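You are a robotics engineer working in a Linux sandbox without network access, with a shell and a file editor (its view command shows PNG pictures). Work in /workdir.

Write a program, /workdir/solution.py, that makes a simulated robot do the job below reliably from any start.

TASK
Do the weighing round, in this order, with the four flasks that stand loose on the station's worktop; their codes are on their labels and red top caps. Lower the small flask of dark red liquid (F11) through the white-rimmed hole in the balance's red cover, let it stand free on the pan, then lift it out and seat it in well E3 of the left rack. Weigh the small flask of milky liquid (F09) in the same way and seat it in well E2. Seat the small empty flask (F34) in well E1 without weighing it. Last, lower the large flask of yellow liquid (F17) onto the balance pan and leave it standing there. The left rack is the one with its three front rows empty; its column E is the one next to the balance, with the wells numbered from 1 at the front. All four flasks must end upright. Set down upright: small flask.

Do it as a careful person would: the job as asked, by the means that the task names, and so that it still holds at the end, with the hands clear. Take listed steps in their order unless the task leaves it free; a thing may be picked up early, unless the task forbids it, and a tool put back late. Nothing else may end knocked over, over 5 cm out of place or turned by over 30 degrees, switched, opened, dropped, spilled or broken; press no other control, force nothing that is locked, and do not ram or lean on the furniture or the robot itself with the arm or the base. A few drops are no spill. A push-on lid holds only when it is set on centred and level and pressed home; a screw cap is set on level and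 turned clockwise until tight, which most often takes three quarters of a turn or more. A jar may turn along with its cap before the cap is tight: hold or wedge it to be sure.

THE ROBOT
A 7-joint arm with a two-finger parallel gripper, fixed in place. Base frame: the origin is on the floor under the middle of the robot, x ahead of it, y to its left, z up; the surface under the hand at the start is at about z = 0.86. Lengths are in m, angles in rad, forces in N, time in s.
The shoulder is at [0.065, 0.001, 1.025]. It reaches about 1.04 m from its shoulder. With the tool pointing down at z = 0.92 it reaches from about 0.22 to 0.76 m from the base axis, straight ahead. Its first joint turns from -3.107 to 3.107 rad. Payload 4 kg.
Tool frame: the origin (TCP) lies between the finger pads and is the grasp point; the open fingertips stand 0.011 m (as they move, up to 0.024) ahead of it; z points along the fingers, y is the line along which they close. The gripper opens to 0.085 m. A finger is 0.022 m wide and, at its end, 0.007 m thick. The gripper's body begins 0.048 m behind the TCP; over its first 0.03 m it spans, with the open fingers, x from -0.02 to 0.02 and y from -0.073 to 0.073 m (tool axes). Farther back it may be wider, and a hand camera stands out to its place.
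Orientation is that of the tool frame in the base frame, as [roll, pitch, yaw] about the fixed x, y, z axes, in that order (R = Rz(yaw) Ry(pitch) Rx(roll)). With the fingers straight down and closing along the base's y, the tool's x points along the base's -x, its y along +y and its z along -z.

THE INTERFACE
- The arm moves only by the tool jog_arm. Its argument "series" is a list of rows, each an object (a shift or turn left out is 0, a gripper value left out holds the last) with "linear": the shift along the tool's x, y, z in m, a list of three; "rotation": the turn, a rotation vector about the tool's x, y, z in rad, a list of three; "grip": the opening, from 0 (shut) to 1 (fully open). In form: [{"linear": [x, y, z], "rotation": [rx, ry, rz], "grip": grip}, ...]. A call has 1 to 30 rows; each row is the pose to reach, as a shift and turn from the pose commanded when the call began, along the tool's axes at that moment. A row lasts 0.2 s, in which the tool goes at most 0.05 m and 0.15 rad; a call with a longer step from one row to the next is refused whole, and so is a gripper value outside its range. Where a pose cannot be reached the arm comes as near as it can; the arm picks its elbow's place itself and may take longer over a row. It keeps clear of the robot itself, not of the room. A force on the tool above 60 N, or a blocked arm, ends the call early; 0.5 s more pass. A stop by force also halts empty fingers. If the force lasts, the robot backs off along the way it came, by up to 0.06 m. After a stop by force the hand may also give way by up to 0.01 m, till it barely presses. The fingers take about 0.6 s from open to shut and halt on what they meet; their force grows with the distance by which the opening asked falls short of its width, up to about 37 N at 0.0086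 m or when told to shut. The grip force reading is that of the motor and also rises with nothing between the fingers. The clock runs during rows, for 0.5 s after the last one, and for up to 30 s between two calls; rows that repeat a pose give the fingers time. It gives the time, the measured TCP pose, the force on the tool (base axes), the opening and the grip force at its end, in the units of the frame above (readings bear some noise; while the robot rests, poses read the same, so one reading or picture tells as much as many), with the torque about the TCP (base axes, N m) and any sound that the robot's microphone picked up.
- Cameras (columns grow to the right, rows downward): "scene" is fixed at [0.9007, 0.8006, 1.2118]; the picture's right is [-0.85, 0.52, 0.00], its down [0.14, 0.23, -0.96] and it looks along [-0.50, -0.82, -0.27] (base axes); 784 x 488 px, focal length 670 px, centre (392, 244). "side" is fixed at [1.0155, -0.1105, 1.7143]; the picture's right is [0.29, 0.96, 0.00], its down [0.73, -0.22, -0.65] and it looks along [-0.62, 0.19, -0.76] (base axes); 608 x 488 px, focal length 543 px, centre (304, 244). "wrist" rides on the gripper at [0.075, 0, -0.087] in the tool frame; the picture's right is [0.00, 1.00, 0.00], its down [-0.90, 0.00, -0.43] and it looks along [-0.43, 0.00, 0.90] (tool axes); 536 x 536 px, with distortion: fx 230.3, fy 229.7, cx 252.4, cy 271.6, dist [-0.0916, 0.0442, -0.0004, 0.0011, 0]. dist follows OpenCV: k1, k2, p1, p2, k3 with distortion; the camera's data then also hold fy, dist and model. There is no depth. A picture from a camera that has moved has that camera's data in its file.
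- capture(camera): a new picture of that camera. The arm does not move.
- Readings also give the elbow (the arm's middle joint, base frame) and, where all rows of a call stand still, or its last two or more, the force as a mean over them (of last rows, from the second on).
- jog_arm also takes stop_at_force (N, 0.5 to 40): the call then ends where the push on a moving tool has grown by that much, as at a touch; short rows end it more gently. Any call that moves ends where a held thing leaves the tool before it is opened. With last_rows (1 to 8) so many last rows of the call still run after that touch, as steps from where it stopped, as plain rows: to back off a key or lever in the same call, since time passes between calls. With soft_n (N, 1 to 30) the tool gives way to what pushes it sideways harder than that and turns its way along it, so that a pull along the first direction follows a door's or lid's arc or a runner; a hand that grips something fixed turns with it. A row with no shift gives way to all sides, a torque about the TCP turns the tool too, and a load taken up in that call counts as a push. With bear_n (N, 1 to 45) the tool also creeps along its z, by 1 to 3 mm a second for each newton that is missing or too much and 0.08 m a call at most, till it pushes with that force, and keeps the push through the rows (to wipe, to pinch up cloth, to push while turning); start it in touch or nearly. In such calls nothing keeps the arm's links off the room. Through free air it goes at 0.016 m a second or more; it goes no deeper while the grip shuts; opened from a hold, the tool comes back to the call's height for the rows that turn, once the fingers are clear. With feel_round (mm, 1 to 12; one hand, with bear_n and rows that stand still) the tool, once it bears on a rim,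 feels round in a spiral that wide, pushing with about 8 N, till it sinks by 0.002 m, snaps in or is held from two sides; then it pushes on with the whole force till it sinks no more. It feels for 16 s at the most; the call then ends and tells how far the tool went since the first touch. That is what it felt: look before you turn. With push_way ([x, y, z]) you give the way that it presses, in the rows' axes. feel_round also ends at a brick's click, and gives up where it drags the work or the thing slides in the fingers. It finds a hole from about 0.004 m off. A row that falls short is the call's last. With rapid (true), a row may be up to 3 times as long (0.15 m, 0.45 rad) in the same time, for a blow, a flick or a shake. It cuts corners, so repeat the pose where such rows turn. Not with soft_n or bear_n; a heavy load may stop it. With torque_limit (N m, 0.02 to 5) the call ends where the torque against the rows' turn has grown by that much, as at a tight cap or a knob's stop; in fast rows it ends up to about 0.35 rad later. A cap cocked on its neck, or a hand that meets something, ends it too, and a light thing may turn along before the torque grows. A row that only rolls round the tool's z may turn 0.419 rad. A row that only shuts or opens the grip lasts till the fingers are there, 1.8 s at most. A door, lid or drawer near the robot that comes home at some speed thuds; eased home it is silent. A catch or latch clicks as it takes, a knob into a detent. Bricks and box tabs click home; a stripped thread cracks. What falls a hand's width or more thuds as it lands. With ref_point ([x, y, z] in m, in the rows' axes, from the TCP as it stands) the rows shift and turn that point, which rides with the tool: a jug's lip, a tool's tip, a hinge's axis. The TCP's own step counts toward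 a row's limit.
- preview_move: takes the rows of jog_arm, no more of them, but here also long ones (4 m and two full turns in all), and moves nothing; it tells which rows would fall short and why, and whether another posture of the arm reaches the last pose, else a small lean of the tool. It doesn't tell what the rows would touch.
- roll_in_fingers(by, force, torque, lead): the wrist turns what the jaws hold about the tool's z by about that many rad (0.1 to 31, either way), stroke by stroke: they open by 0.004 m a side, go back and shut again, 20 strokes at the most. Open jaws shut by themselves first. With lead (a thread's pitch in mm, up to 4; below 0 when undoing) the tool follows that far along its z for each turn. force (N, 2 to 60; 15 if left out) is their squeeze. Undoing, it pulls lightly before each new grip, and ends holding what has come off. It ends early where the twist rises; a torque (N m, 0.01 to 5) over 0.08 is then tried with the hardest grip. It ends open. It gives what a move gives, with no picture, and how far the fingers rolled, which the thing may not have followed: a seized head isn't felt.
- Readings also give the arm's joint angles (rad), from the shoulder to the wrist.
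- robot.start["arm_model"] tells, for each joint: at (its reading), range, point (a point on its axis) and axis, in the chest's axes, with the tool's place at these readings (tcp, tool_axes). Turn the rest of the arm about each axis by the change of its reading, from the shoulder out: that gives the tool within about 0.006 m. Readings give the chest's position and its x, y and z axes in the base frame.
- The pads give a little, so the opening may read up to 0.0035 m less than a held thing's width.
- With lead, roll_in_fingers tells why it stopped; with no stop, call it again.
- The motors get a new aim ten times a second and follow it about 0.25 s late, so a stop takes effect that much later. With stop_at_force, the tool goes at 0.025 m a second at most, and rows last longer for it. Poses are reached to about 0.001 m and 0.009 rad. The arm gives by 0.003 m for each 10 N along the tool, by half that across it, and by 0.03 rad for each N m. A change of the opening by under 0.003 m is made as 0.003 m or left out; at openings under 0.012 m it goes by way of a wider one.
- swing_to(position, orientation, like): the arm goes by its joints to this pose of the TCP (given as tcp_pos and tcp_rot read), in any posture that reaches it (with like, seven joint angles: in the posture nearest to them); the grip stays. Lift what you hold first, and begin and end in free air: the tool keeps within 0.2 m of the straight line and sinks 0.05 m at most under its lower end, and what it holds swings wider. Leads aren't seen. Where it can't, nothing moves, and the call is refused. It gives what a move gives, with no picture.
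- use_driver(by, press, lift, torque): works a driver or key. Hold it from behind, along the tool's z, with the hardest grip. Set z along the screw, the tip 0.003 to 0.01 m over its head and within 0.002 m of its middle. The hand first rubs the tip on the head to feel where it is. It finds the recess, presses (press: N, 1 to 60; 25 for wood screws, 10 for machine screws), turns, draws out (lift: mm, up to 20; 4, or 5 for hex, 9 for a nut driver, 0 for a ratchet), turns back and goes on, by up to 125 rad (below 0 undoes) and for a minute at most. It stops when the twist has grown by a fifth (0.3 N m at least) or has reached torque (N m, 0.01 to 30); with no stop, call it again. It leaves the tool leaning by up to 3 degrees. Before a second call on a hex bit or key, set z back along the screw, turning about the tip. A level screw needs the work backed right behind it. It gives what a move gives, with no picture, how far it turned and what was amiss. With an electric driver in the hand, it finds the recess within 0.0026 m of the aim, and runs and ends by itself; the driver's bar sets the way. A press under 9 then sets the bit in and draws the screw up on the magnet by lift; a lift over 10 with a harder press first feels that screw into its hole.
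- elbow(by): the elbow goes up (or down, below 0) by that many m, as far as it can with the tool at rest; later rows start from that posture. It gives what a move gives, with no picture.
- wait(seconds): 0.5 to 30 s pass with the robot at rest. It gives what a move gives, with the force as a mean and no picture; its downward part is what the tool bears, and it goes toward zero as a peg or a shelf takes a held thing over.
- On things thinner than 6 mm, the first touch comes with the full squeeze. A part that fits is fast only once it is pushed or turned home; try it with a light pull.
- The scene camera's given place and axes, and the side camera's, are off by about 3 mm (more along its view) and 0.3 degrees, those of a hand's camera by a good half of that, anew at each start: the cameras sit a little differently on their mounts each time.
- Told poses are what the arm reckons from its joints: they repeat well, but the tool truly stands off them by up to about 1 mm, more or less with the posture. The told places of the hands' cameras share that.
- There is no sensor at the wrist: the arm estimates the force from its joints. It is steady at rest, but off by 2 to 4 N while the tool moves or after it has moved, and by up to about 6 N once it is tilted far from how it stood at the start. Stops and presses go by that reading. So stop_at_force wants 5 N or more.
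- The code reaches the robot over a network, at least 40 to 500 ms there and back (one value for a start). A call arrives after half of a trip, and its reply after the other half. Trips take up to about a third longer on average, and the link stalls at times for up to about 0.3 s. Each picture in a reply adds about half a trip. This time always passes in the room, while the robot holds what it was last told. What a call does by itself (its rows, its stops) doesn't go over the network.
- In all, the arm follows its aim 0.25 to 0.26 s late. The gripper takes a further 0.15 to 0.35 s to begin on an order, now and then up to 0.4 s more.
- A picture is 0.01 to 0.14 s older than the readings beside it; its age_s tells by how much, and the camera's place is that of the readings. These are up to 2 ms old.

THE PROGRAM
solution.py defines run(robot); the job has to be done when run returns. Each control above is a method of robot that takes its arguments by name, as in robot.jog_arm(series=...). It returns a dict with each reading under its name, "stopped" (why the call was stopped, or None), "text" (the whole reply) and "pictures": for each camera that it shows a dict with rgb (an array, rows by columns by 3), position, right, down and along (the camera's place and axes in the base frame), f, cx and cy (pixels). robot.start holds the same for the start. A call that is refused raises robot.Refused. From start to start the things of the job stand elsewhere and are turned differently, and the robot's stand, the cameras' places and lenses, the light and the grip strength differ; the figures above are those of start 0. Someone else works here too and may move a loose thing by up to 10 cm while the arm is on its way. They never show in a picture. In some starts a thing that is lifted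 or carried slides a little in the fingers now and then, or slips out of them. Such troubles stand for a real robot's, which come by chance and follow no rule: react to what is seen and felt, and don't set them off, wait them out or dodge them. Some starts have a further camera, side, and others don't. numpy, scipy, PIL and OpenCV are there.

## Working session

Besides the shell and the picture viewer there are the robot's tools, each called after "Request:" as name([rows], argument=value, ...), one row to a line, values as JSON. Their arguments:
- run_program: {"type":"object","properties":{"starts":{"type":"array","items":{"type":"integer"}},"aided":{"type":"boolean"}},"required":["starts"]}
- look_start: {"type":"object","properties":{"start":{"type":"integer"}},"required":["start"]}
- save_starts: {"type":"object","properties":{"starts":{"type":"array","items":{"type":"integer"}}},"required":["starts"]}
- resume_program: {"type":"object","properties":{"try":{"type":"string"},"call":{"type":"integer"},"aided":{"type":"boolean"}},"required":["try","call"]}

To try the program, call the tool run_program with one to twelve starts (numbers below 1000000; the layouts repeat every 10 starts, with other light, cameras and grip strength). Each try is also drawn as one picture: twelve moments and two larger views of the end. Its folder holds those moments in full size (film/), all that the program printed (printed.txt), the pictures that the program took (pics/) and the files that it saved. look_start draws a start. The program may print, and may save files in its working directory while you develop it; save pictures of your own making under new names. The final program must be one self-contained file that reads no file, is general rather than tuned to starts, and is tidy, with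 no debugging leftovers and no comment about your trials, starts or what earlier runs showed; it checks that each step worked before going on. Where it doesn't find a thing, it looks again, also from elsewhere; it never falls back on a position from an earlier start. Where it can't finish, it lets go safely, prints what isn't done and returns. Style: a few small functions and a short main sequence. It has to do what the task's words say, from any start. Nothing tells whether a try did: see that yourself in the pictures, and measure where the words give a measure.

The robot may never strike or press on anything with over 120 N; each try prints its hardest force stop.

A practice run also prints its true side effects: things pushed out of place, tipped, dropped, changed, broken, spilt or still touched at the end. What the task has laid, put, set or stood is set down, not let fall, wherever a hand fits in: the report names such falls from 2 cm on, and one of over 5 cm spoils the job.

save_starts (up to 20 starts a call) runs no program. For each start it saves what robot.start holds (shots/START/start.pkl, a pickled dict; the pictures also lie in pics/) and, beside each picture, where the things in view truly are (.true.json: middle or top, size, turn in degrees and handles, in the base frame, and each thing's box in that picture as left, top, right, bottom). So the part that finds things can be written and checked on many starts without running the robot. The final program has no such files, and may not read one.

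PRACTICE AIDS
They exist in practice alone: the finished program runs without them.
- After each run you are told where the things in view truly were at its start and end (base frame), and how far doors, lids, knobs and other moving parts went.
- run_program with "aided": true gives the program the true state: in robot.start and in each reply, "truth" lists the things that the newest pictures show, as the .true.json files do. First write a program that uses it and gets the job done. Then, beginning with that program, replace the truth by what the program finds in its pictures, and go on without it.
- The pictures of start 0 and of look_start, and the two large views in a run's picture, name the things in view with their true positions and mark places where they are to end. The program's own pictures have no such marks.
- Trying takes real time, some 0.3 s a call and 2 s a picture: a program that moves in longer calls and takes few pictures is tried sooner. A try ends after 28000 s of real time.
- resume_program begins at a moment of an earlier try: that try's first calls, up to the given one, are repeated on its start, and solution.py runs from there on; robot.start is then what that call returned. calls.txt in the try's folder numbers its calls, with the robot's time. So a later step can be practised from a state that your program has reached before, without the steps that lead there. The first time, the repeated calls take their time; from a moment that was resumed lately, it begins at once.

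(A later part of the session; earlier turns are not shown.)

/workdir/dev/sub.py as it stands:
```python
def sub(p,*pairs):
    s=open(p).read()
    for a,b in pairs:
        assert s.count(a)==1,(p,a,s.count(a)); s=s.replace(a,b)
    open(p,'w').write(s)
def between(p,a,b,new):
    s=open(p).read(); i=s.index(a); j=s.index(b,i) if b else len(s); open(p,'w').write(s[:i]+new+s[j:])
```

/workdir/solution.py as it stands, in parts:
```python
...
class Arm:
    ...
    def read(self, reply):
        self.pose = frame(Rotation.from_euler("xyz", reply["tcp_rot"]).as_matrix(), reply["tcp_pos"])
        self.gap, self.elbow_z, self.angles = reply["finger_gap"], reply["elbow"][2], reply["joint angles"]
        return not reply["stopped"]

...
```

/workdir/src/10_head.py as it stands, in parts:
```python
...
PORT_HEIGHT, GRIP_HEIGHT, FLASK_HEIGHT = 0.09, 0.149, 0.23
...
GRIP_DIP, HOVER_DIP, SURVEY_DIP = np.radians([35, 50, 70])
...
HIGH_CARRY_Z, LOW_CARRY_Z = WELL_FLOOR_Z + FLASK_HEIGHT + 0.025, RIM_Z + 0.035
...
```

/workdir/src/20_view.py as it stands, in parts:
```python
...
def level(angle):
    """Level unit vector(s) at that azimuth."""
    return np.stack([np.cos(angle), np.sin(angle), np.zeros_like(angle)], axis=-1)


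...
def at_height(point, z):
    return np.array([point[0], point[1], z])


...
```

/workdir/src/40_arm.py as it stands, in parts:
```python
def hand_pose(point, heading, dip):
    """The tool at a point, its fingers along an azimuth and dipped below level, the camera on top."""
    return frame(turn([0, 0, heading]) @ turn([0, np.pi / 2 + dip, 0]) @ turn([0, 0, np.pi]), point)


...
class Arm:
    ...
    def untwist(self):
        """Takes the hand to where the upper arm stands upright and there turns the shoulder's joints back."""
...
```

```bash
cd /workdir && ls && ls src dev keep && cat build.sh && cat src/40_arm.py
```

```text
build.sh
clean.py
dev
keep
my
pics
runs
shots
solution.py
src
start0
summ.py
dev:
aided.py
base.py
cam.py
ex1.py
ex2.py
ex3.py
ex4.py
hang.py
m1.py
m2.py
m3.py
m4.py
mock.py
mont.py
moves.py
odd.sh
old1.py
q.py
showp.py
slides.py
sub.py
t_caps.py
t_caps2.py
t_plan.py
t_station.py
t_way.py
tail.py

keep:
src_v1
v1_clean.py

src:
10_head.py
20_view.py
30_station.py
35_caps.py
40_arm.py
50_job.py
#!/bin/bash
cd /workdir; cat src/*.py > clean.py
if [ "$1" = clean ]; then cp clean.py solution.py; else cat clean.py dev/tail.py $2 > solution.py; fi
python3 -c "import solution" && wc -l solution.py


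def hand_pose(point, heading, dip):
    """The tool at a point, its fingers along an azimuth and dipped below level, the camera on top."""
    return frame(turn([0, 0, heading]) @ turn([0, np.pi / 2 + dip, 0]) @ turn([0, 0, np.pi]), point)


def heading_of(pose):
    return np.arctan2(pose[0, 1], -pose[1, 1])


def lifted(pose, height):
    return frame(pose[:3, :3], at_height(pose[:3, 3], max(pose[2, 3], height)))


def step_between(a, b):
    """Shift and turn from pose a to pose b, along a's axes."""
    step = np.linalg.solve(a, b)
    return step[:3, 3], Rotation.from_matrix(step[:3, :3]).as_rotvec()


def line(a, b, stride=0.03):
    """Poses along the straight way from a to b, a left out."""
    shift, spin = step_between(a, b)
    count = int(max(np.linalg.norm(shift) / stride, np.linalg.norm(spin) / 0.12)) + 1
    return [a @ frame(turn(spin * k / count), shift * k / count) for k in range(1, count + 1)]


class Arm:
    """The robot's controls in terms of tool poses in the base frame."""

    def __init__(self, robot):
        self.robot, self.mount = robot, np.zeros(6)
        self.read(robot.start)
        self.tool_in_camera = np.linalg.solve(View(robot.start["pictures"]["wrist"], self.mount).told, self.pose)
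        model = robot.start["arm_model"]
        joints = np.array(model["point"])
        self.shoulder = np.add(robot.start["chest position"], at_height(joints[0], joints[1, 2]))
        self.links = np.linalg.norm(np.diff([*joints[1::2], model["tcp"]], axis=0), axis=1)

    def read(self, reply):
        self.pose = frame(Rotation.from_euler("xyz", reply["tcp_rot"]).as_matrix(), reply["tcp_pos"])
        self.gap, self.elbow_z, self.angles = reply["finger_gap"], reply["elbow"][2], reply["joint angles"]
        return not reply["stopped"]

    def look(self):
        view = View(self.robot.capture(camera="wrist")["pictures"]["wrist"], self.mount)
        self.pose = view.told @ self.tool_in_camera
        return view

    def grip(self, opening):
        self.read(self.robot.jog_arm(series=[{"grip": opening}] * 2))

    def wait(self, seconds):
        self.read(self.robot.wait(seconds=seconds))

    def holds_screw_cap(self):
        return abs(self.gap - SCREW_CAP_WIDTH) < 0.005

    def is_at(self, pose, within):
        shift, spin = step_between(self.pose, pose)
        return np.linalg.norm(shift) < within and np.linalg.norm(spin) < 8 * within

    def follow(self, poses, **options):
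        """Goes through the poses as far as the arm reaches; False if the robot stopped on the way."""
        steps = np.array([step_between(self.pose, pose) for pose in poses[:30]]).tolist()
        rows = [{"linear": shift, "rotation": spin} for shift, spin in steps]
        if not self.read(self.robot.jog_arm(series=rows, **options)):
            return False
        return len(poses) <= 30 or not self.is_at(poses[29], 0.01) or self.follow(poses[29:], **options)

    def bearing(self, point):
        return np.arctan2(point[1] - self.shoulder[1], point[0] - self.shoulder[0])

    def wrist(self, pose):
        return pose[:3, 3] - self.links[2] * pose[:3, 2] - self.shoulder

    def posture(self, pose):
        """The joint angles that give a pose with the elbow at its highest."""
        upper, fore, _ = self.links
        wrist = self.wrist(pose)
        bearing, distance = np.arctan2(wrist[1], wrist[0]), np.linalg.norm(wrist)
        bend = np.arccos(np.clip((distance ** 2 - upper ** 2 - fore ** 2) / (2 * upper * fore), -1, 1))
        lean = np.arccos(wrist[2] / distance) - np.arctan2(fore * np.sin(bend), upper + fore * np.cos(bend))
        forearm = Rotation.from_euler("ZY", [bearing, lean + bend])
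        roll, pitch, spin = (forearm.inv() * Rotation.from_matrix(pose[:3, :3])).as_euler("ZYZ")
        return np.array([bearing, lean, 0, bend, -roll, pitch, wrap(np.pi - spin)])

    def strain(self, pose):
        """How far a pose takes the joints out of the range in which they move easily."""
        angles = self.posture(pose)
        easy = np.clip(angles, [-1.7, -0.1, 0, 0.7, -2.3, 0.6, -2.6], [1.2, 0.9, 0, 2.25, 2.3, 1.85, 2.6])
        return np.sum(((angles - easy) / [0.2, 0.1, 1, 0.12, 0.2, 0.2, 0.15]) ** 2)

    def arc(self, a, b):
        """Poses from a to b that take the wrist round the shoulder, never across it."""
        def polar(pose):
            x, y, z = self.wrist(pose)
            return np.array([np.arctan2(y, x), np.hypot(x, y), z, wrap(heading_of(pose) - np.arctan2(y, x))])

        def between(share):
            bearing, radius, z, offset = polar(a) + share * (polar(b) - polar(a))
            axes = turn([0, 0, bearing + offset]) @ first @ turn(share * tilt)
            return frame(axes, self.shoulder + radius * level(bearing) + [0, 0, z] + self.links[2] * axes[:, 2])

        first, last = (turn([0, 0, -heading_of(pose)]) @ pose[:3, :3] for pose in (a, b))
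        tilt = Rotation.from_matrix(first.T @ last).as_rotvec()
        probes = [between(share) for share in np.linspace(0, 1, 21)]
        sizes = np.linalg.norm([step_between(*pair) for pair in zip(probes, probes[1:])], axis=-1)
        count = int(20 * (sizes / [0.035, 0.115]).max()) + 1
        return [between(k / count) for k in range(1, count + 1)]

    def eased(self, pose, lowest):
        """The pose, lowered if need be: close to the shoulder the wrist cannot bend enough high up."""
        while self.posture(pose)[5] > 1.98 and pose[2, 3] > lowest + 0.004:
            pose = frame(pose[:3, :3], pose[:3, 3] - [0, 0, 0.004])
        return pose

    def way(self, goal, height):
        """Poses up to a height of the tool, round to over the goal and down to it."""
        up, over = lifted(self.pose, height), lifted(goal, height)
        vias = [self.eased(pose, min(height, LOW_CARRY_Z + GRIP_HEIGHT)) for pose in [up] + self.arc(up, over)]
        across = [pose for pair in zip(vias, vias[1:]) for pose in line(*pair, stride=0.04)]
        return line(self.pose, vias[0]) + across + line(vias[-1], goal)

    def move(self, goal, height):
        """Goes that way as far as the arm reaches and keeps the elbow up; False if the robot stopped."""
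        if not self.follow(self.way(goal, height)):
            return False
        sag = self.shoulder[2] + self.links[0] * np.cos(self.posture(self.pose)[1]) - self.elbow_z
        if sag > 0.05 or not self.is_at(goal, 0.01):
            self.read(self.robot.elbow(by=float(max(sag, 0.02))))
        return True

    def untwist(self):
        """Takes the hand to where the upper arm stands upright and there turns the shoulder's joints back."""
        bearing = np.clip(self.bearing(self.pose[:3, 3]) - 0.1 * self.angles[0], -1.3, 0.9)
        height = HIGH_CARRY_Z + GRIP_HEIGHT + 0.03
        rest = hand_pose(at_height(self.shoulder + 0.56 * level(bearing), height), bearing, GRIP_DIP)
        clear = self.move(rest, height)
        if clear and self.is_at(rest, 0.02):
            self.swing(rest)
        return clear

    def travel(self, goal, height):
        """Moves until the tool is at the goal; False if the robot stopped on the way."""
        for attempt in range(6):
            if (attempt in (2, 4) and not self.untwist()) or not self.move(goal, height):
                return False
            if self.is_at(goal, 0.01):
                return True
        raise Trouble("the arm does not reach")

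    def go(self, goal):
        """Takes the empty hand to a pose, passing over all flasks."""
        if not self.is_at(goal, 0.005) and not self.travel(goal, WELL_FLOOR_Z + HOVER_HEIGHT):
            raise Trouble("something is in the arm's way")

    def swing(self, goal):
        """Goes to a pose by the joints where it can, which brings the arm back into its usual posture."""
        with suppress(self.robot.Refused):
            self.read(self.robot.swing_to(position=goal[:3, 3].tolist(), like=self.posture(goal).tolist(),
                                          orientation=Rotation.from_matrix(goal[:3, :3]).as_euler("xyz").tolist()))

    def retreat(self):
        x, y, _ = self.wrist(self.pose)
        self.go(self.survey_pose(np.arctan2(y, x)))

    def survey_pose(self, bearing):
        bearing = np.clip(bearing, SEARCH_BEARINGS[0], SEARCH_BEARINGS[-1])
        return hand_pose(at_height(self.shoulder + 0.365 * level(bearing), WORKTOP_Z + 0.45), bearing, SURVEY_DIP)
```

```bash
cd /workdir && cat src/50_job.py
```

```text
def room(balls, obstacles):
    """The least gap between balls that come straight down and the obstacles."""
    offsets = balls[:, None, :3] - obstacles[None, :, :3]
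    offsets[..., 2] = np.maximum(offsets[..., 2], 0)
    return np.min(np.linalg.norm(offsets, axis=-1) - balls[:, None, 3] - obstacles[None, :, 3], initial=1.0)


def hover_pose(flask, heading, tilt=0.0):
    """The hand over a flask. Over a loose one it dips further, so that the camera sees all round it."""
    return hand_pose(flask.foot + [0, 0, HOVER_HEIGHT], heading, (HOVER_DIP if flask.is_loose else GRIP_DIP) + tilt)


class Hold:
    """A flask between the fingers, followed by the code on its cap."""

    def __init__(self, arm, flask, cap):
        self.arm, self.code, self.as_found = arm, flask.code, flask
        self.flask_in_cap = np.linalg.solve(frame(cap.axes, cap.top), flask.pose)
        self.cap_in_tool = np.linalg.solve(arm.pose, frame(cap.axes, cap.top))

    def flask(self, tool):
        return Flask(self.code, tool @ self.cap_in_tool @ self.flask_in_cap)

    def tool_for(self, foot, heading):
        """The tool pose that holds the flask upright with its foot at a point."""
        usual = hand_pose(np.zeros(3), heading, GRIP_DIP)
        flask = self.flask(usual)
        righting = Rotation.align_vectors([[0, 0, 1]], [flask.pose[:3, 2]])[0].as_matrix()
        return frame(righting @ usual[:3, :3], foot - righting @ flask.foot)

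    def see_cap(self):
        """The held flask's cap, where it was or further down."""
        view = self.arm.look()
        guess = self.arm.pose @ self.cap_in_tool
        cap = fit_cap(view, Cap(self.code, guess[:3, 3], guess[:3, :3]), may_lean=True)
        for sunk in (0, 0.005, 0.011, 0.018, 0.027, 0.038, 0.05, 0.065, 0.08):
            if cap.match < 0.95:
                others = spot_caps(view, guess[:3, 3] - [0, 0, sunk], 0.03, [self.code])
                cap = max([cap] + [fit_cap(view, other, may_lean=True) for other in others], key=lambda c: c.match)
        return cap

    def check(self):
        """Sees how the flask hangs now; raises Slipped if it is gone or has slid back to where it stood."""
        if self.arm.gap < 0.008:
            raise Slipped
        cap = self.see_cap()
        if cap.match > SURE_MATCH:
            self.cap_in_tool = np.linalg.solve(self.arm.pose, frame(cap.axes, cap.top))
        flask = self.flask(self.arm.pose)
        is_back = apart(flask.foot, self.as_found.foot) < 0.03 and flask.foot[2] < self.as_found.foot[2] + 0.006
        if is_back and not self.arm.holds_screw_cap():
            raise Slipped
        return flask

    def carry(self, foot, heading):
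        """Lifts the flask straight up and takes it over everything in its way, until its foot is at a point."""
        self.arm.follow(line(self.arm.pose, lifted(self.arm.pose, LOW_CARRY_Z + GRIP_HEIGHT)))
        self.check()
        for _ in range(2):
            height = self.tool_for(at_height(foot, self.as_found.carry_z), heading)[2, 3]
            arrived = self.arm.travel(self.tool_for(foot, heading), height)
            flask = self.check()
            if arrived:
                return flask
            if self.arm.holds_screw_cap():
                break
        raise Trouble(f"something is in the way of {self.code}")

    def set_down(self, seat, heading):
        """Carries the flask over a seat, then centres and lowers it until it stands."""
        arm, over = self.arm, seat + [0, 0, LOW_CARRY_Z - PAN_Z]
        flask, stops = self.carry(over, heading), 0
        for _ in range(12):
            height, off, lean = flask.foot[2] - seat[2], apart(flask.foot, seat), np.linalg.norm(flask.pose[:2, 2])
            if height < 0.003 and off < 0.005 and lean < 0.03:
                return
            if stops == 2:
                arm.follow(line(arm.pose, self.tool_for(over, heading), 0.01))
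                stops = 0
            elif off > 0.003 or lean > 0.02:
                arm.follow(line(arm.pose, self.tool_for(seat + [0, 0, max(height, 0.006)], heading), 0.005))
            else:
                near, home = (self.tool_for(seat + [0, 0, z], heading) for z in (min(height, 0.008), -0.002))
                stops += not arm.follow(line(arm.pose, near, 0.01) + line(near, home, 0.0013), stop_at_force=6)
            flask = self.check()
        raise Trouble(f"{self.code} does not go down")


class Bench:
    """What is known of the station and its flasks, and the handling of them."""

    def __init__(self, arm):
        self.arm, self.station, self.hold = arm, None, None
        self.flasks, self.failed_grips = {}, []

    def look_from(self, pose):
        self.arm.go(pose)
        return self.arm.look()

    def find_station(self):
        """Finds the station from high up, then measures it from close over the rack and the balance."""
        arm, views = self.arm, []
        arm.follow(line(arm.pose, lifted(arm.pose, WORKTOP_Z + 0.35)))
        arm.swing(arm.survey_pose(-0.7))
        for bearings, aside in (((-0.7, 0.0, 0.7), 0.0), ((1.2, -1.3), 0.06), ((-0.35, 0.35), -0.06)):
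            surveys = [self.look_from(arm.survey_pose(bearing)) for bearing in bearings]
            views += surveys
            self.station, _, share = fit_station(views, rough_station(views))
            if share < 0.2:
                continue
            for name in ("E1", "pan"):
                below = at_height(self.station.seat(name), WELL_FLOOR_Z) + aside * level(self.station.yaw + np.pi / 2)
                views.append(self.look_from(hand_pose(below + [0, 0, HOVER_HEIGHT], arm.bearing(below), HOVER_DIP)))
            self.station, arm.mount, share = fit_station(views, self.station)
            if share > 0.35:
                for view in surveys:
                    self.note_flasks(view)
                return
        raise Trouble("the balance and the left rack were not found")

    def enter(self, flask):
        self.flasks = {code: other for code, other in self.flasks.items() if apart(other.foot, flask.foot) > 0.04}
        self.flasks[flask.code] = flask
        return flask

    def note_flasks(self, view):
        """Enters the flasks that a picture shows standing on the worktop and gives their codes."""
        depth = view.position[2] - WORKTOP_Z - FLASK_HEIGHT
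        caps = spot_caps(view, view.position - [0, 0, depth], depth, where=self.station.on_worktop)
        for cap in caps:
            ray = cap.top - view.position
            cap.top = view.position - ray * depth / ray[2]
            self.enter(loose_flask(view, cap))
        return {cap.code for cap in caps}

    def search(self, code):
        """Looks for a flask where it last stood, then all over the worktop; gives the codes seen."""
        last = self.arm.bearing(self.flasks[code].foot) if code in self.flasks else self.station.yaw
        seen = set()
        for bearing in [last, *sorted(SEARCH_BEARINGS, key=lambda other: abs(other - last))]:
            if code not in seen:
                seen |= self.note_flasks(self.look_from(self.arm.survey_pose(bearing)))
        return seen

    def survey(self, code):
        """Sees anew where a loose flask and its neighbours stand."""
        seen = self.search(code)
        if code not in seen:
            raise Trouble(f"{code} is not standing on the worktop")
        flask = self.flasks[code]
        for name in BODY_RADIUS:
            other = self.flasks.get(name)
            if name not in seen and (other is None or (other.is_loose and apart(other.foot, flask.foot) < 0.35)):
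                seen |= self.search(name)
        return self.enter(flask)

    def confirm(self, flask, heading):
        """The flask anew, if a close look shows it standing about there; else None."""
        for tilt in (0.0, -0.17):
            view = self.look_from(hover_pose(flask, heading, tilt))
            for cap in spot_caps(view, flask.foot + [0, 0, FLASK_HEIGHT], 0.04):
                if cap.code == flask.code and abs(cap.top[2] - flask.foot[2] - FLASK_HEIGHT) < 0.012:
                    if flask.is_loose:
                        return self.enter(loose_flask(view, cap))
                    return self.enter(flask.moved_to(at_height(cap.top, flask.foot[2])))
        return None

    def best_heading(self, flask):
        """The azimuth for a flask's place that leaves the hand and the side port most room and suits the arm."""
        others = np.reshape([other.balls() for other in self.flasks.values() if other.code != flask.code], (-1, 4))
        obstacles, grip_point = np.vstack([others, self.station.obstacles()]), flask.foot + [0, 0, GRIP_HEIGHT]
        handy = np.array([self.arm.bearing(flask.foot), heading_of(self.arm.pose)])
        failed = np.array([heading for place, heading in self.failed_grips if apart(place, flask.foot) < 0.02])

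        def cost(heading):
            pose = hand_pose(grip_point, heading, GRIP_DIP)
            gap = room(carried(HAND, pose), obstacles)
            tight = 2000 * max(0, 0.045 - gap) ** 2 + 3000 * max(0, 0.006 - gap)
            if self.hold:
                tight += 6000 * max(0, 0.02 - room(self.hold.flask(pose).balls()[2:], others)) ** 2
                poses = [pose, lifted(pose, self.hold.as_found.carry_z + GRIP_HEIGHT)]
            else:
                poses = [pose, lifted(pose, flask.carry_z + GRIP_HEIGHT), hover_pose(flask, heading)]
            detour = np.abs(wrap(heading - handy)) @ [0.2, 0.1]
            return tight + sum(map(self.arm.strain, poses)) + detour + np.sum(np.abs(wrap(heading - failed)) < 0.2)

        heading = min(np.radians(np.arange(-180, 180, 5)), key=cost)
        if room(carried(HAND, hand_pose(grip_point, heading, GRIP_DIP)), obstacles) < 0:
            raise Trouble("there is no room for the hand")
        return heading

    def close_round(self, flask, heading):
        """Lowers the open hand round a flask, centres it and grips the screw cap; None if that fails."""
        arm = self.arm
        around = hand_pose(flask.foot + [0, 0, GRIP_HEIGHT], heading, GRIP_DIP)
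        over = lifted(around, flask.foot[2] + FLASK_HEIGHT + 0.035)
        clear = arm.follow(line(arm.pose, over)) and arm.follow(line(arm.pose, around, 0.01), stop_at_force=10)
        for within in (0.0025, 0.003, 0.004):
            view = arm.look()
            caps = spot_caps(view, flask.foot + [0, 0, FLASK_HEIGHT], 0.01, [flask.code])
            if not clear or not caps or apart(caps[0].top, flask.foot) > 0.012:
                break
            flask.pose[:2, 3] = caps[0].top[:2]
            around = hand_pose(flask.foot + [0, 0, GRIP_HEIGHT], heading, GRIP_DIP)
            if arm.is_at(around, within):
                hold = Hold(arm, flask, fit_cap(view, caps[0], may_lean=True))
                arm.grip(0)
                return hold if arm.holds_screw_cap() else None
            clear = arm.follow(line(arm.pose, around), stop_at_force=10)
        return None

    def take(self, flask):
        """Gets hold of a standing flask; False if it is not there any more or the grip fails."""
        heading = self.best_heading(flask)
        if flask.is_loose or abs(self.arm.angles[2]) > 1.3:
            self.arm.retreat()
            self.arm.swing(lifted(hover_pose(flask, heading), flask.foot[2] + HOVER_HEIGHT + 0.04))
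        seen = self.confirm(flask, heading)
        if seen and apart(seen.foot, flask.foot) < 0.02:
            self.hold = self.close_round(seen, heading)
            if not self.hold:
                self.failed_grips.append((seen.foot, heading))
                self.let_go(seen.foot)
        return self.hold is not None

    def let_go(self, place):
        """Opens the hand and lifts it straight off whatever stands at that place."""
        self.arm.grip(1)
        self.hold = None
        if self.arm.gap < 0.07:
            self.arm.wait(1.0)
        if not self.arm.follow(line(self.arm.pose, lifted(self.arm.pose, place[2] + HOVER_HEIGHT))):
            raise Trouble("the hand is caught")

    def put(self, seat):
        """Stands the held flask in a seat and lets go. Gives the flask as it is seen afterwards, or None."""
        arm, hold, place = self.arm, self.hold, seat
        try:
            hold.set_down(seat, self.best_heading(hold.as_found.moved_to(seat)))
        except Slipped:
            print(f"{hold.code} slipped out of the fingers")
            place = min(seat, hold.as_found.foot, key=lambda point: apart(point, arm.pose[:3, 3]))
        self.let_go(place)
        if apart(place, arm.pose[:3, 3]) > 0.05:
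            return None
        return self.confirm(hold.flask(arm.pose).moved_to(place), heading_of(arm.pose))

    def bring(self, code, name):
        """Stands a flask in a seat, wherever it is now, and sees that it is there."""
        seat, flask = self.station.seat(name), self.flasks.get(code)
        for _ in range(6):
            if flask is None or flask.is_loose:
                flask = self.survey(code)
            if self.take(flask):
                flask = self.put(seat)
            if flask and flask.stands_in(seat):
                return
        raise Trouble(f"{code} could not be brought to its place")

    def withdraw(self):
        """Puts back whatever the hand still holds and takes the hand away from the station."""
        if self.hold:
            self.put(self.hold.as_found.foot)
        self.arm.retreat()


def run(robot):
    steps = [("F11", "pan"), ("F11", "E3"), ("F09", "pan"), ("F09", "E2"), ("F34", "E1"), ("F17", "pan")]
    bench = Bench(Arm(robot))
    try:
        bench.find_station()
        while steps:
            bench.bring(*steps[0])
            if steps.pop(0)[1] == "pan":
                bench.arm.wait(1.0)
    except (Trouble, robot.Refused) as trouble:
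        print(f"Stopped: {trouble}. Not done: " + ", ".join(f"{code} to {seat}" for code, seat in steps))
    try:
        bench.withdraw()
    except (Trouble, robot.Refused) as trouble:
        print(f"The hand could not be withdrawn: {trouble}")
```

```bash
cd /workdir && python3 - <<'EOF'
import sys; sys.path.insert(0,'dev')
from sub import sub
sub('src/40_arm.py',
('''    def untwist(self):''','''    def untwist(self, height):'''),
('''        height = HIGH_CARRY_Z + GRIP_HEIGHT + 0.03
        rest = hand_pose(at_height(self.shoulder + 0.56 * level(bearing), height), bearing, GRIP_DIP)
''','''        point = at_height(self.shoulder + 0.56 * level(bearing), HIGH_CARRY_Z + GRIP_HEIGHT + 0.03)
        rest = hand_pose(point, bearing, GRIP_DIP)
'''),
('not self.untwist())','not self.untwist(height))'))
EOF
cat dev/ex4.py; ./build.sh dev dev/ex4.py; cat src/10_head.py src/20_view.py
```

```text
def _run(robot):
    st = dict(robot.start); st['pictures'] = robot.capture(camera='wrist')['pictures']; robot.start = st
    arm = Arm(robot)
    goal = hand_pose([0.592, 0.282, 1.138], np.radians(-10), GRIP_DIP) if arm.gap < 0.06 else hand_pose([0.7, 0, 1.21], -0.4, GRIP_DIP)
    try: print(arm.travel(goal, 1.297))
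    except Trouble as e: print(e)
873 solution.py
"""Weighing round: F11 and F09 by way of the balance into the rack, F34 into the rack, F17 onto the pan.

The hand camera finds the station and reads the codes on the top caps. Each flask is taken by its
screw cap with the hand slanted, so that the camera looks down on the code all the while.
"""
from contextlib import suppress
from dataclasses import dataclass
from functools import lru_cache

import cv2
import numpy as np
from scipy.ndimage import gaussian_filter1d, map_coordinates
from scipy.optimize import least_squares
from scipy.spatial.transform import Rotation

# The station, in its own frame: origin under the balance's hole, x to the back, y to the left.
WORKTOP_Z, WELL_FLOOR_Z, RING_Z, PAN_Z, RIM_Z = 0.86, 0.893, 0.948, 0.961, 1.022
WORKTOP_FRONT, RACK_FRONT, WORKTOP_HALF = -0.50, -0.243, 0.80
RIM_HALF, RING_RADIUS, WELL_PITCH = 0.0513, 0.0442, 0.089
WELL_E1, RIGHT_WELL_A1 = np.array([-0.158, 0.292]), np.array([-0.158, -0.267])

# A flask, from its foot up.
PORT_HEIGHT, GRIP_HEIGHT, FLASK_HEIGHT = 0.09, 0.149, 0.23
BODY_RADIUS = {"F11": 0.029, "F09": 0.029, "F34": 0.029, "F17": 0.0375}
SCREW_CAP_WIDTH, PORT_STANDOFF = 0.0435, 0.014
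SURE_MATCH = 0.88

# How far the fingers point below level, and the open hand as balls (x, y, z, radius) in the tool frame.
GRIP_DIP, HOVER_DIP, SURVEY_DIP = np.radians([35, 50, 70])
HAND = np.array([(0, side * y, z, radius) for side in (-1, 1) for y, z, radius in
                 [(0.047, 0, 0.016), (0.05, -0.025, 0.018), (0.055, -0.05, 0.022), (0.052, -0.075, 0.024)]]
                + [(0, 0, -back, 0.046) for back in np.arange(0.11, 0.33, 0.03)])
HOVER_HEIGHT = FLASK_HEIGHT + 0.05
SEARCH_BEARINGS = np.linspace(-1.6, 1.3, 9)

# Heights of a carried flask's foot: over every other flask, and over the balance's cover.
HIGH_CARRY_Z, LOW_CARRY_Z = WELL_FLOOR_Z + FLASK_HEIGHT + 0.025, RIM_Z + 0.035

# Outlines of the caps' lettering, in 0.1 mm from each letter's origin.
GLYPHS = {
    "F": ["0,0 0,93 69,93 69,78 21,78 21,49 67,49 67,34 21,34 21,0"],
    "0": ["31,94 17,88 9,76 5,60 5,33 10,15 17,5 31,-1 45,-1 58,5 66,17 70,35 70,60 66,77 58,88 45,94",
          "37,80 47,74 51,56 50,27 46,17 38,13 29,18 24,35 25,66 29,75"],
    "1": ["8,0 8,14 31,14 31,76 9,63 9,78 32,93 50,93 50,14 71,14 71,0"],
    "3": ["29,94 18,90 10,83 5,69 23,67 29,76 37,79 46,75 49,68 47,60 41,56 28,55 28,40 45,37 50,30 50,22 "
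          "46,16 38,14 28,17 22,27 3,26 9,9 17,3 29,-1 47,-1 61,4 70,17 70,34 66,41 55,48 66,58 68,73 63,85 "
          "57,90 45,94"],
    "4": ["44,0 44,19 2,19 2,33 41,93 62,93 62,33 74,33 74,19 62,19 62,0", "44,33 44,73 19,33"],
    "7": ["6,93 6,78 51,78 36,55 25,28 21,0 40,0 44,28 54,53 70,78 70,93"],
    "9": ["44,94 30,94 19,91 11,84 5,72 6,51 16,37 29,33 42,35 51,41 49,24 41,14 32,13 25,22 7,20 14,5 "
          "28,-1 44,-1 56,5 63,13 70,30 70,60 67,75 58,89", "36,80 47,74 50,61 47,52 38,47 28,50 24,62 27,75"],
}


class Trouble(Exception):
    """The job cannot go on."""


class Slipped(Exception):
    """The flask has left the fingers."""


def wrap(angle):
    return (angle + np.pi) % (2 * np.pi) - np.pi


def level(angle):
    """Level unit vector(s) at that azimuth."""
    return np.stack([np.cos(angle), np.sin(angle), np.zeros_like(angle)], axis=-1)


def turn(rotvec):
    return Rotation.from_rotvec(rotvec).as_matrix()


def frame(axes, origin):
    return np.vstack([np.column_stack([axes, origin]), [0, 0, 0, 1]])


def at_height(point, z):
    return np.array([point[0], point[1], z])


def apart(a, b):
    """Level distance of two points."""
    return np.hypot(a[0] - b[0], a[1] - b[1])


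def grid(xs, ys, z):
    """Points of a level plane; rows go with x, columns with y."""
    return np.stack(np.broadcast_arrays(xs[:, None], ys[None, :], z), axis=-1)


class View:
    """A picture of the hand camera. mount corrects its told place (3 values) and axes (3 values)."""

    def __init__(self, picture, mount):
        self.lens = picture
        self.told = frame(np.column_stack([picture[key] for key in ("right", "down", "along")]), picture["position"])
        self.rgb = rgb = np.asarray(picture["rgb"], np.float32)
        self.white = np.ascontiguousarray(rgb[..., 1])
        self.red = (rgb[..., 0] - rgb[..., 1:].max(axis=-1)) / (rgb[..., 0] + 40)
        self.remount(mount)

    def remount(self, mount):
        pose = self.told @ frame(turn(mount[3:]), mount[:3])
        self.position, self.axes = pose[:3, 3], pose[:3, :3]

    def project(self, points):
        local = (points - self.position) @ self.axes
        depth = np.maximum(local[..., 2], 1e-3)
        x, y = np.clip(local[..., 0] / depth, -3, 3), np.clip(local[..., 1] / depth, -3, 3)
        k1, k2, p1, p2, k3 = self.lens.get("dist", np.zeros(5))
        r2 = x * x + y * y
        radial = 1 + r2 * (k1 + r2 * (k2 + r2 * k3))
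        u = x * radial + 2 * p1 * x * y + p2 * (r2 + 2 * x * x)
        v = y * radial + 2 * p2 * x * y + p1 * (r2 + 2 * y * y)
        return np.stack([self.lens["cx"] - 0.5 + self.lens["f"] * u,
                         self.lens["cy"] - 0.5 + self.lens.get("fy", self.lens["f"]) * v], axis=-1)

    def sample(self, image, points):
        """What the image shows at a 2-d array of points; 0 outside the picture."""
        return cv2.remap(image, self.project(points).astype(np.float32), None, cv2.INTER_LINEAR)

    def past_hand(self):
        """Mask of the part of the picture that the open hand leaves free."""
        rows, columns = np.indices(self.red.shape)
        x, y = (columns - self.lens["cx"]) / self.lens["f"], (rows - self.lens["cy"]) / self.lens["f"]
        return ((y < 0.13) | ((y < 0.6) & (np.abs(x) < 0.32))).astype(np.float32)
```

```bash
cd /workdir && cat src/30_station.py src/35_caps.py
```

```text
@dataclass
class Station:
    x: float
    y: float
    yaw: float

    def to_base(self, points):
        return np.asarray(points) @ turn([0, 0, self.yaw]).T + [self.x, self.y, 0]

    def from_base(self, points):
        return (np.asarray(points) - [self.x, self.y, 0]) @ turn([0, 0, self.yaw])

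    def seat(self, name):
        """Where a flask's foot belongs on the pan or in a well of column E."""
        if name == "pan":
            return self.to_base([0, 0, PAN_Z])
        return self.to_base([*front_wells(1)[int(name[1]) - 1], WELL_FLOOR_Z])

    def on_worktop(self, points):
        x, y, _ = np.moveaxis(self.from_base(points), -1, 0)
        return (x > WORKTOP_FRONT - 0.02) & (x < RACK_FRONT + 0.02) & (np.abs(y) < WORKTOP_HALF)

    def obstacles(self):
        """Balls on the balance's cover and on the tops of whatever flasks the racks may hold."""
        cover = grid(np.linspace(-0.13, 0.11, 9), np.linspace(-0.135, 0.165, 11), RIM_Z - 0.02).reshape(-1, 3)
        steps, z = WELL_PITCH * np.arange(6), WELL_FLOOR_Z + FLASK_HEIGHT - 0.012
        left = grid(WELL_E1[0] + steps[3:], WELL_E1[1] + steps[:5], z).reshape(-1, 3)
        right = grid(RIGHT_WELL_A1[0] + steps, RIGHT_WELL_A1[1] - steps[:5], z).reshape(-1, 3)
        return np.insert(self.to_base(np.vstack([cover, left, right])), 3, 0.02, axis=1)


def front_wells(columns):
    return [WELL_E1 + WELL_PITCH * np.array([row, column]) for row in range(3) for column in range(columns)]


def station_plan(xs, ys):
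    """The station from above, level by level: above 0 where it is red, below 0 where it is not."""
    x, y = np.meshgrid(xs, ys, indexing="ij")
    worktop, rack, cover = np.zeros((3,) + x.shape, np.float32)
    worktop[x < RACK_FRONT - 0.03] = -0.3
    worktop[(x < RACK_FRONT - 0.03) & (x > WORKTOP_FRONT) & (np.abs(y) > 0.15)] = 0.3
    rack[(x > RACK_FRONT) & (x < 0.06) & (y > 0.2)] = 1
    for well in front_wells(5):
        rack[np.hypot(x - well[0], y - well[1]) < RING_RADIUS] = -1
    cover[(np.abs(x) < 0.115) & (np.abs(y) < 0.143)] = 1
    cover[np.maximum(np.abs(x), np.abs(y)) < RIM_HALF] = -3
    return {WORKTOP_Z: worktop, RING_Z: rack, RIM_Z: cover}


def rough_station(views, cell=0.005):
    """Slides and turns the station's plan over the red parts of the pictures."""
    xs, ys, span = np.arange(-0.56, 0.12, cell), np.arange(-0.4, 0.65, cell), np.arange(-1.2, 1.2, cell)
    plan = station_plan(xs, ys)
    seen = {}
    for z in plan:
        plane = grid(span, span, z)
        red = sum(v.sample(np.clip((v.red - 0.3) * 8, -1, 1) * v.past_hand(), plane) for v in views)
        seen[z] = red / np.maximum(1, sum(v.sample(v.past_hand(), plane) for v in views))
    found = []
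    for degrees in range(-100, 101):
        spin = cv2.getRotationMatrix2D((-span[0] / cell,) * 2, -degrees, 1)
        score = sum(cv2.matchTemplate(cv2.warpAffine(seen[z], spin, seen[z].shape), plan[z], cv2.TM_CCORR)
                    for z in plan)
        row, column = np.unravel_index(score.argmax(), score.shape)
        x, y, _ = turn([0, 0, np.radians(degrees)]) @ [span[row] - xs[0], span[column] - ys[0], 0]
        found.append((score.max(), x, y, np.radians(degrees)))
    return Station(*max(found)[1:])


def station_edges():
    """Points and outward normals on the outer edges of the hole's rim and of the wells' rings."""
    edges = [(RIM_HALF * level(a) + along * level(a + np.pi / 2) + [0, 0, RIM_Z], level(a))
             for a in np.arange(4) * np.pi / 2 for along in np.linspace(-0.035, 0.035, 25)]
    edges += [(np.r_[well, RING_Z] + RING_RADIUS * level(a), level(a))
              for well in front_wells(3) for a in np.arange(24) * np.pi / 12]
    return np.array(edges).transpose(1, 0, 2)


def find_edges(view, starts, ends):
    """The pixel on each short line where white gives way to red, and whether it clearly does."""
    steps = np.linspace(0, 1, 61)
    lines = starts[:, None] + steps[:, None] * (ends - starts)[:, None]
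    fall = -gaussian_filter1d(view.sample(view.white, lines), 2, axis=1, order=1)
    at = fall.argmax(axis=1)
    points = lines[np.arange(len(lines)), at]
    outward = (ends - starts) / np.linalg.norm(ends - starts, axis=1, keepdims=True)
    sides = np.stack([points - 0.0015 * outward, points + 0.003 * outward])
    inside, outside = view.sample(view.red, sides)
    clear = (at > 2) & (at < 58) & (outside > 0.2) & (outside > inside + 0.1)
    return view.project(points), clear & (view.sample(view.past_hand(), sides).min(axis=0) == 1)


def fit_station(views, station):
    """Fits station and camera mount to the edges. Also tells the lesser share of rim and of rings that fit."""
    points, normals = station_edges()
    mount_spread = np.array([0.002, 0.002, 0.004, 0.004, 0.004, 0.004])

    def misses(state, matches):
        place, result = Station(*state[:3]), []
        for view, (pixels, clear) in zip(views, matches):
            view.remount(state[3:])
            model = view.project(place.to_base(points))
            across = view.project(place.to_base(points + 0.001 * normals)) - model
            result.append(clear * np.sum((pixels - model) * across, axis=1) / np.linalg.norm(across, axis=1).clip(1e-6))
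        return np.array(result)

    state = np.r_[station.x, station.y, station.yaw, np.zeros(6)]
    for reach in (0.010, 0.006, 0.004, 0.003):
        place, matches = Station(*state[:3]), []
        for view in views:
            view.remount(state[3:])
            matches.append(find_edges(view, *(place.to_base(points + s * reach * normals) for s in (-1, 1))))
        state = least_squares(lambda s: np.r_[np.arctan(misses(s, matches).ravel()), 2 * s[3:] / mount_spread],
                              state, x_scale=0.002, max_nfev=30).x
    fits = (np.abs(misses(state, matches)) < 1) & np.array([clear for _, clear in matches])
    on_rim = points[:, 2] == RIM_Z
    share = min(fits[:, part].mean(axis=1).max() for part in (on_rim, ~on_rim))
    return Station(*state[:3]), state[3:], share


@dataclass
class Cap:
    """A flask's top face: x runs along its code, z is the flask's axis. match is 1 for a perfect likeness."""
    code: str
    top: np.ndarray
    axes: np.ndarray
    match: float = 0.0


@dataclass
class Flask:
    """A flask's frame has its origin at the foot, x toward the side port and z up the axis."""
    code: str
    pose: np.ndarray

    @property
    def foot(self):
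        return self.pose[:3, 3]

    @property
    def is_loose(self):
        return self.foot[2] < WELL_FLOOR_Z - 0.01

    @property
    def carry_z(self):
        return HIGH_CARRY_Z if self.is_loose else LOW_CARRY_Z

    def moved_to(self, foot):
        return Flask(self.code, frame(self.pose[:3, :3], foot))

    def stands_in(self, seat):
        return abs(self.foot[2] - seat[2]) < 0.005 and apart(self.foot, seat) < 0.043 - BODY_RADIUS[self.code]

    def balls(self):
        """Its top cap, screw cap and side port as balls."""
        port = [BODY_RADIUS[self.code] + PORT_STANDOFF, 0, PORT_HEIGHT, 0.011]
        return carried(np.array([[0, 0, FLASK_HEIGHT - 0.01, 0.02], [0, 0, GRIP_HEIGHT, 0.026], port]), self.pose)


def carried(balls, pose):
    return np.column_stack([balls[:, :3] @ pose[:3, :3].T + pose[:3, 3], balls[:, 3]])


@lru_cache(maxsize=None)
def lettering(code, blur):
    """The code as on its cap, at 0.1 mm a pixel with the cap's middle at (200, 200); rows go with y."""
    shapes = [np.array([point.split(",") for point in outline.split()], np.int32) + [left, 154]
              for letter, left in zip(code, (90, 162, 236)) for outline in GLYPHS[letter]]
    return cv2.GaussianBlur(cv2.fillPoly(np.zeros((401, 401), np.float32), shapes, 1), (0, 0), blur)


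def lettering_at(code, points, blur):
    pixels = (200 + points[..., :2] * 1e4).astype(np.float32)
    return cv2.remap(lettering(code, max(1, round(blur * 1e4))), pixels, None, cv2.INTER_LINEAR)


def fit_cap(view, cap, may_lean=False):
    """Shifts and turns a guessed cap until its lettering lies on that in the picture."""
    pixel = np.linalg.norm(cap.top - view.position) / view.lens["f"]
    ticks = np.arange(-0.0135, 0.0135, max(0.00025, pixel / 2))
    face = grid(ticks, ticks, 0.0)
    face = face[(np.linalg.norm(face, axis=-1) < 0.0135) & (np.abs(face[..., 1]) < 0.009)]
    x, y = face[:, :2].T * 100

    def moved(step):
        lean = step[4:] if may_lean else (0, 0)
        return cap.top + step[:3], turn([*lean, step[3]]) @ cap.axes

    def comparison(soften, lens_blur):
        """How the picture differs from the lettering after a step, glare and shadow left aside."""
        image = cv2.GaussianBlur(view.white, (0, 0), soften)
        model = lettering_at(cap.code, face[None], pixel * np.hypot(soften, lens_blur))[0]
        light = np.linalg.qr(np.column_stack([np.ones_like(x), x, y, x * x, x * y, y * y, x * model, y * model]))[0]

        def pattern(values):
            values = values - light @ (light.T @ values)
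            return values / (np.linalg.norm(values) + 1e-6)

        def misses(step):
            top, axes = moved(step)
            pixels = view.project(top + face @ axes.T).T[::-1]
            return pattern(map_coordinates(image, pixels, output=float, order=1, mode="nearest")) - pattern(model)
        return misses

    scales = np.array([0.001, 0.001, 0.003, 0.1, 0.1, 0.1][:6 if may_lean else 4])
    rough = least_squares(comparison(max(0.4, 0.0007 / pixel), 0.9), 0 * scales, x_scale=scales, max_nfev=20).x
    misses = min((comparison(0.4, blur) for blur in (0.7, 0.9, 1.1, 1.4)), key=lambda each: np.linalg.norm(each(rough)))
    fit = least_squares(misses, rough, x_scale=scales, max_nfev=20)
    return Cap(cap.code, *moved(fit.x), match=1 - fit.cost)


def spot_caps(view, middle, reach, codes=tuple(BODY_RADIUS), where=None, cell=0.001):
    """The upright caps that the picture shows round a point and at about its height."""
    ticks, patch = np.arange(-reach - 0.016, reach + 0.016, cell), np.arange(-11, 12) * cell
    plane = middle + grid(ticks, ticks, 0.0)
    pixel = (view.position[2] - middle[2]) / view.lens["f"]
    white = view.sample(cv2.GaussianBlur(view.white, (0, 0), max(0.3, 0.6 * cell / pixel)), plane)
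    disc = cv2.circle(np.zeros((31, 31), np.float32), (15, 15), 13, 1, 2)
    red_round = cv2.filter2D(np.float32(view.sample(view.red, plane) > 0.12), -1, disc / disc.sum()) > 0.8
    angles, blur = np.radians(np.arange(0, 360, 10)), max(0.7 * cell, 0.9 * pixel)
    likeness, best_angle = {}, {}
    for code in codes:
        models = [lettering_at(code, grid(patch, patch, 0.0) @ turn([0, 0, angle]), blur) for angle in angles]
        scores = np.array([cv2.matchTemplate(white, model, cv2.TM_CCOEFF_NORMED) for model in models])
        likeness[code], best_angle[code] = np.pad(scores.max(axis=0), 11), np.pad(scores.argmax(axis=0), 11)
    left, caps = np.max(list(likeness.values()), axis=0) * red_round * (where(plane) if where else 1), []
    for _ in range(12):
        spot = np.unravel_index(left.argmax(), left.shape)
        if left[spot] < 0.55:
            break
        left[np.linalg.norm(plane - plane[spot], axis=-1) < 0.025] = 0
        fits = [fit_cap(view, Cap(code, plane[spot], turn([0, 0, angles[best_angle[code][spot]]]))) for code in codes]
        caps.append(max(fits, key=lambda cap: cap.match))
    return [cap for cap in caps if cap.match > SURE_MATCH and abs(cap.top[2] - middle[2]) < 0.03]


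def loose_flask(view, cap):
    """The flask that stands on the worktop under a cap; its side port shows as a dark red knob."""
    angles, ticks = np.radians(np.arange(0, 360, 5)), np.linspace(-0.005, 0.005, 5)
    ports = at_height(cap.top, WORKTOP_Z + PORT_HEIGHT) + (BODY_RADIUS[cap.code] + PORT_STANDOFF) * level(angles)
    red, green, _ = view.sample(view.rgb, ports[:, None] + grid(ticks, ticks, 0.0).reshape(-1, 3)).T
    angle = angles[np.mean((red > 1.6 * green + 5) / (green + 10), axis=0).argmax()]
    return Flask(cap.code, frame(turn([0, 0, angle]), at_height(cap.top, WORKTOP_Z)))
```

Request:
resume_program(try="005_start20", call=81, aided=true)

```text
start 20: the program ran to its end; ended at 219 s after 9 calls; force stops 0; side effects: spare small1/cap is still touched; picture: runs/012_start20/film.png
truly, at the start (base frame, m): small fermentation flask middle [0.42, 0.046, 0.939], turned -177.0 degrees; left rack well E3 top [0.77, 0.282, 0.893], turned -90.0 degrees; small fermentation flask middle [0.383, -0.17, 0.939], turned 137.0 degrees; small fermentation flask middle [0.439, 0.289, 0.939], turned 161.0 degrees; large fermentation flask middle [0.31, 0.194, 0.939], turned 97.0 degrees; vent cap middle [0.299, 0.193, 1.082], turned 97.0 degrees; airlock middle [0.299, 0.193, 1.044], turned 97.0 degrees; vent cap middle [0.435, 0.279, 1.076], turned 161.0 degrees; airlock middle [0.435, 0.279, 1.041], turned 161.0 degrees; vent cap middle [0.421, 0.035, 1.077], turned -177.0 degrees; airlock middle [0.421, 0.035, 1.041], turned -177.0 degrees
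truly, at the end (base frame, m): small fermentation flask middle [0.779, 0.288, 0.972], turned 123.0 degrees; left rack well E3 top [0.77, 0.282, 0.893], turned -90.0 degrees; small fermentation flask middle [0.693, 0.286, 0.972], turned 113.0 degrees; small fermentation flask middle [0.602, 0.275, 1.069], turned 61.0 degrees; large fermentation flask middle [0.31, 0.194, 0.939], turned 97.0 degrees; airlock middle [0.593, 0.281, 1.17], turned 61.0 degrees; vent cap middle [0.593, 0.281, 1.205], turned 61.0 degrees; vent cap middle [0.682, 0.281, 1.115], turned 113.0 degrees; airlock middle [0.682, 0.281, 1.077], turned 113.0 degrees; vent cap middle [0.769, 0.282, 1.11], turned 123.0 degrees; airlock middle [0.769, 0.282, 1.074], turned 123.0 degrees; balance tare key middle [0.58, 0.1, 0.916], slid to -0.0 (shut 0.0, open 0.002); balance power key middle [0.583, 0.069, 0.928], slid to -0.0 (shut 0.0, open 0.002); vent cap middle [0.299, 0.193, 1.082], turned 97.0 degrees; airlock middle [0.299, 0.193, 1.044], turned 97.0 degrees; vent cap middle [0.859, 0.46, 1.113], turned 109.0 degrees
truly, parts that move: balance power key slides from 0 (shut) to 2 (open) mm: -0 at the start, -0 to -0 on the way, -0 at the end; balance tare key slides from 0 (shut) to 2 (open) mm: -0 at the start, -0 to -0 on the way, -0 at the end
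True
wall 12:28:52 264
```

```bash
cd /workdir && timeout 560 python3 dev/mock.py 0 36 | grep -v slipped | tail -40
```

```text
good 36 {'move': 14, 'slip': 45, 'slide': 43}
```

```bash
cd /workdir && ./build.sh clean && awk 'length>120' solution.py | head; python3 - <<'EOF'
import ast,re,collections
src=open('solution.py').read()
t=ast.parse(src)
names=collections.Counter(re.findall(r'[A-Za-z_][A-Za-z_0-9]*',src))
for n in ast.walk(t):
    if isinstance(n,(ast.FunctionDef,ast.ClassDef)) and names[n.name]<2: print('unused def',n.name)
    if isinstance(n,ast.Name) and isinstance(n.ctx,ast.Store) and names[n.id]<2: print('unused var',n.id)
    if isinstance(n,(ast.Import,ast.ImportFrom)):
        for a in n.names:
            if names[a.asname or a.name]<2: print('unused import',a.name)
for f in ast.walk(t):
    if isinstance(f,ast.FunctionDef):
        st={n.id for n in ast.walk(f) if isinstance(n,ast.Name) and isinstance(n.ctx,ast.Store)}|{a.arg for a in f.args.args}
        ld={n.id for n in ast.walk(f) if isinstance(n,ast.Name) and isinstance(n.ctx,ast.Load)}
        u=st-ld-{'_','self'}
        if u: print(f.name,u)
EOF
grep -n "open(\|truth\|pickle" solution.py; cp solution.py keep/v2_clean.py; cp -r src keep/src_v2
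```

```text
828 solution.py
unused def run
```

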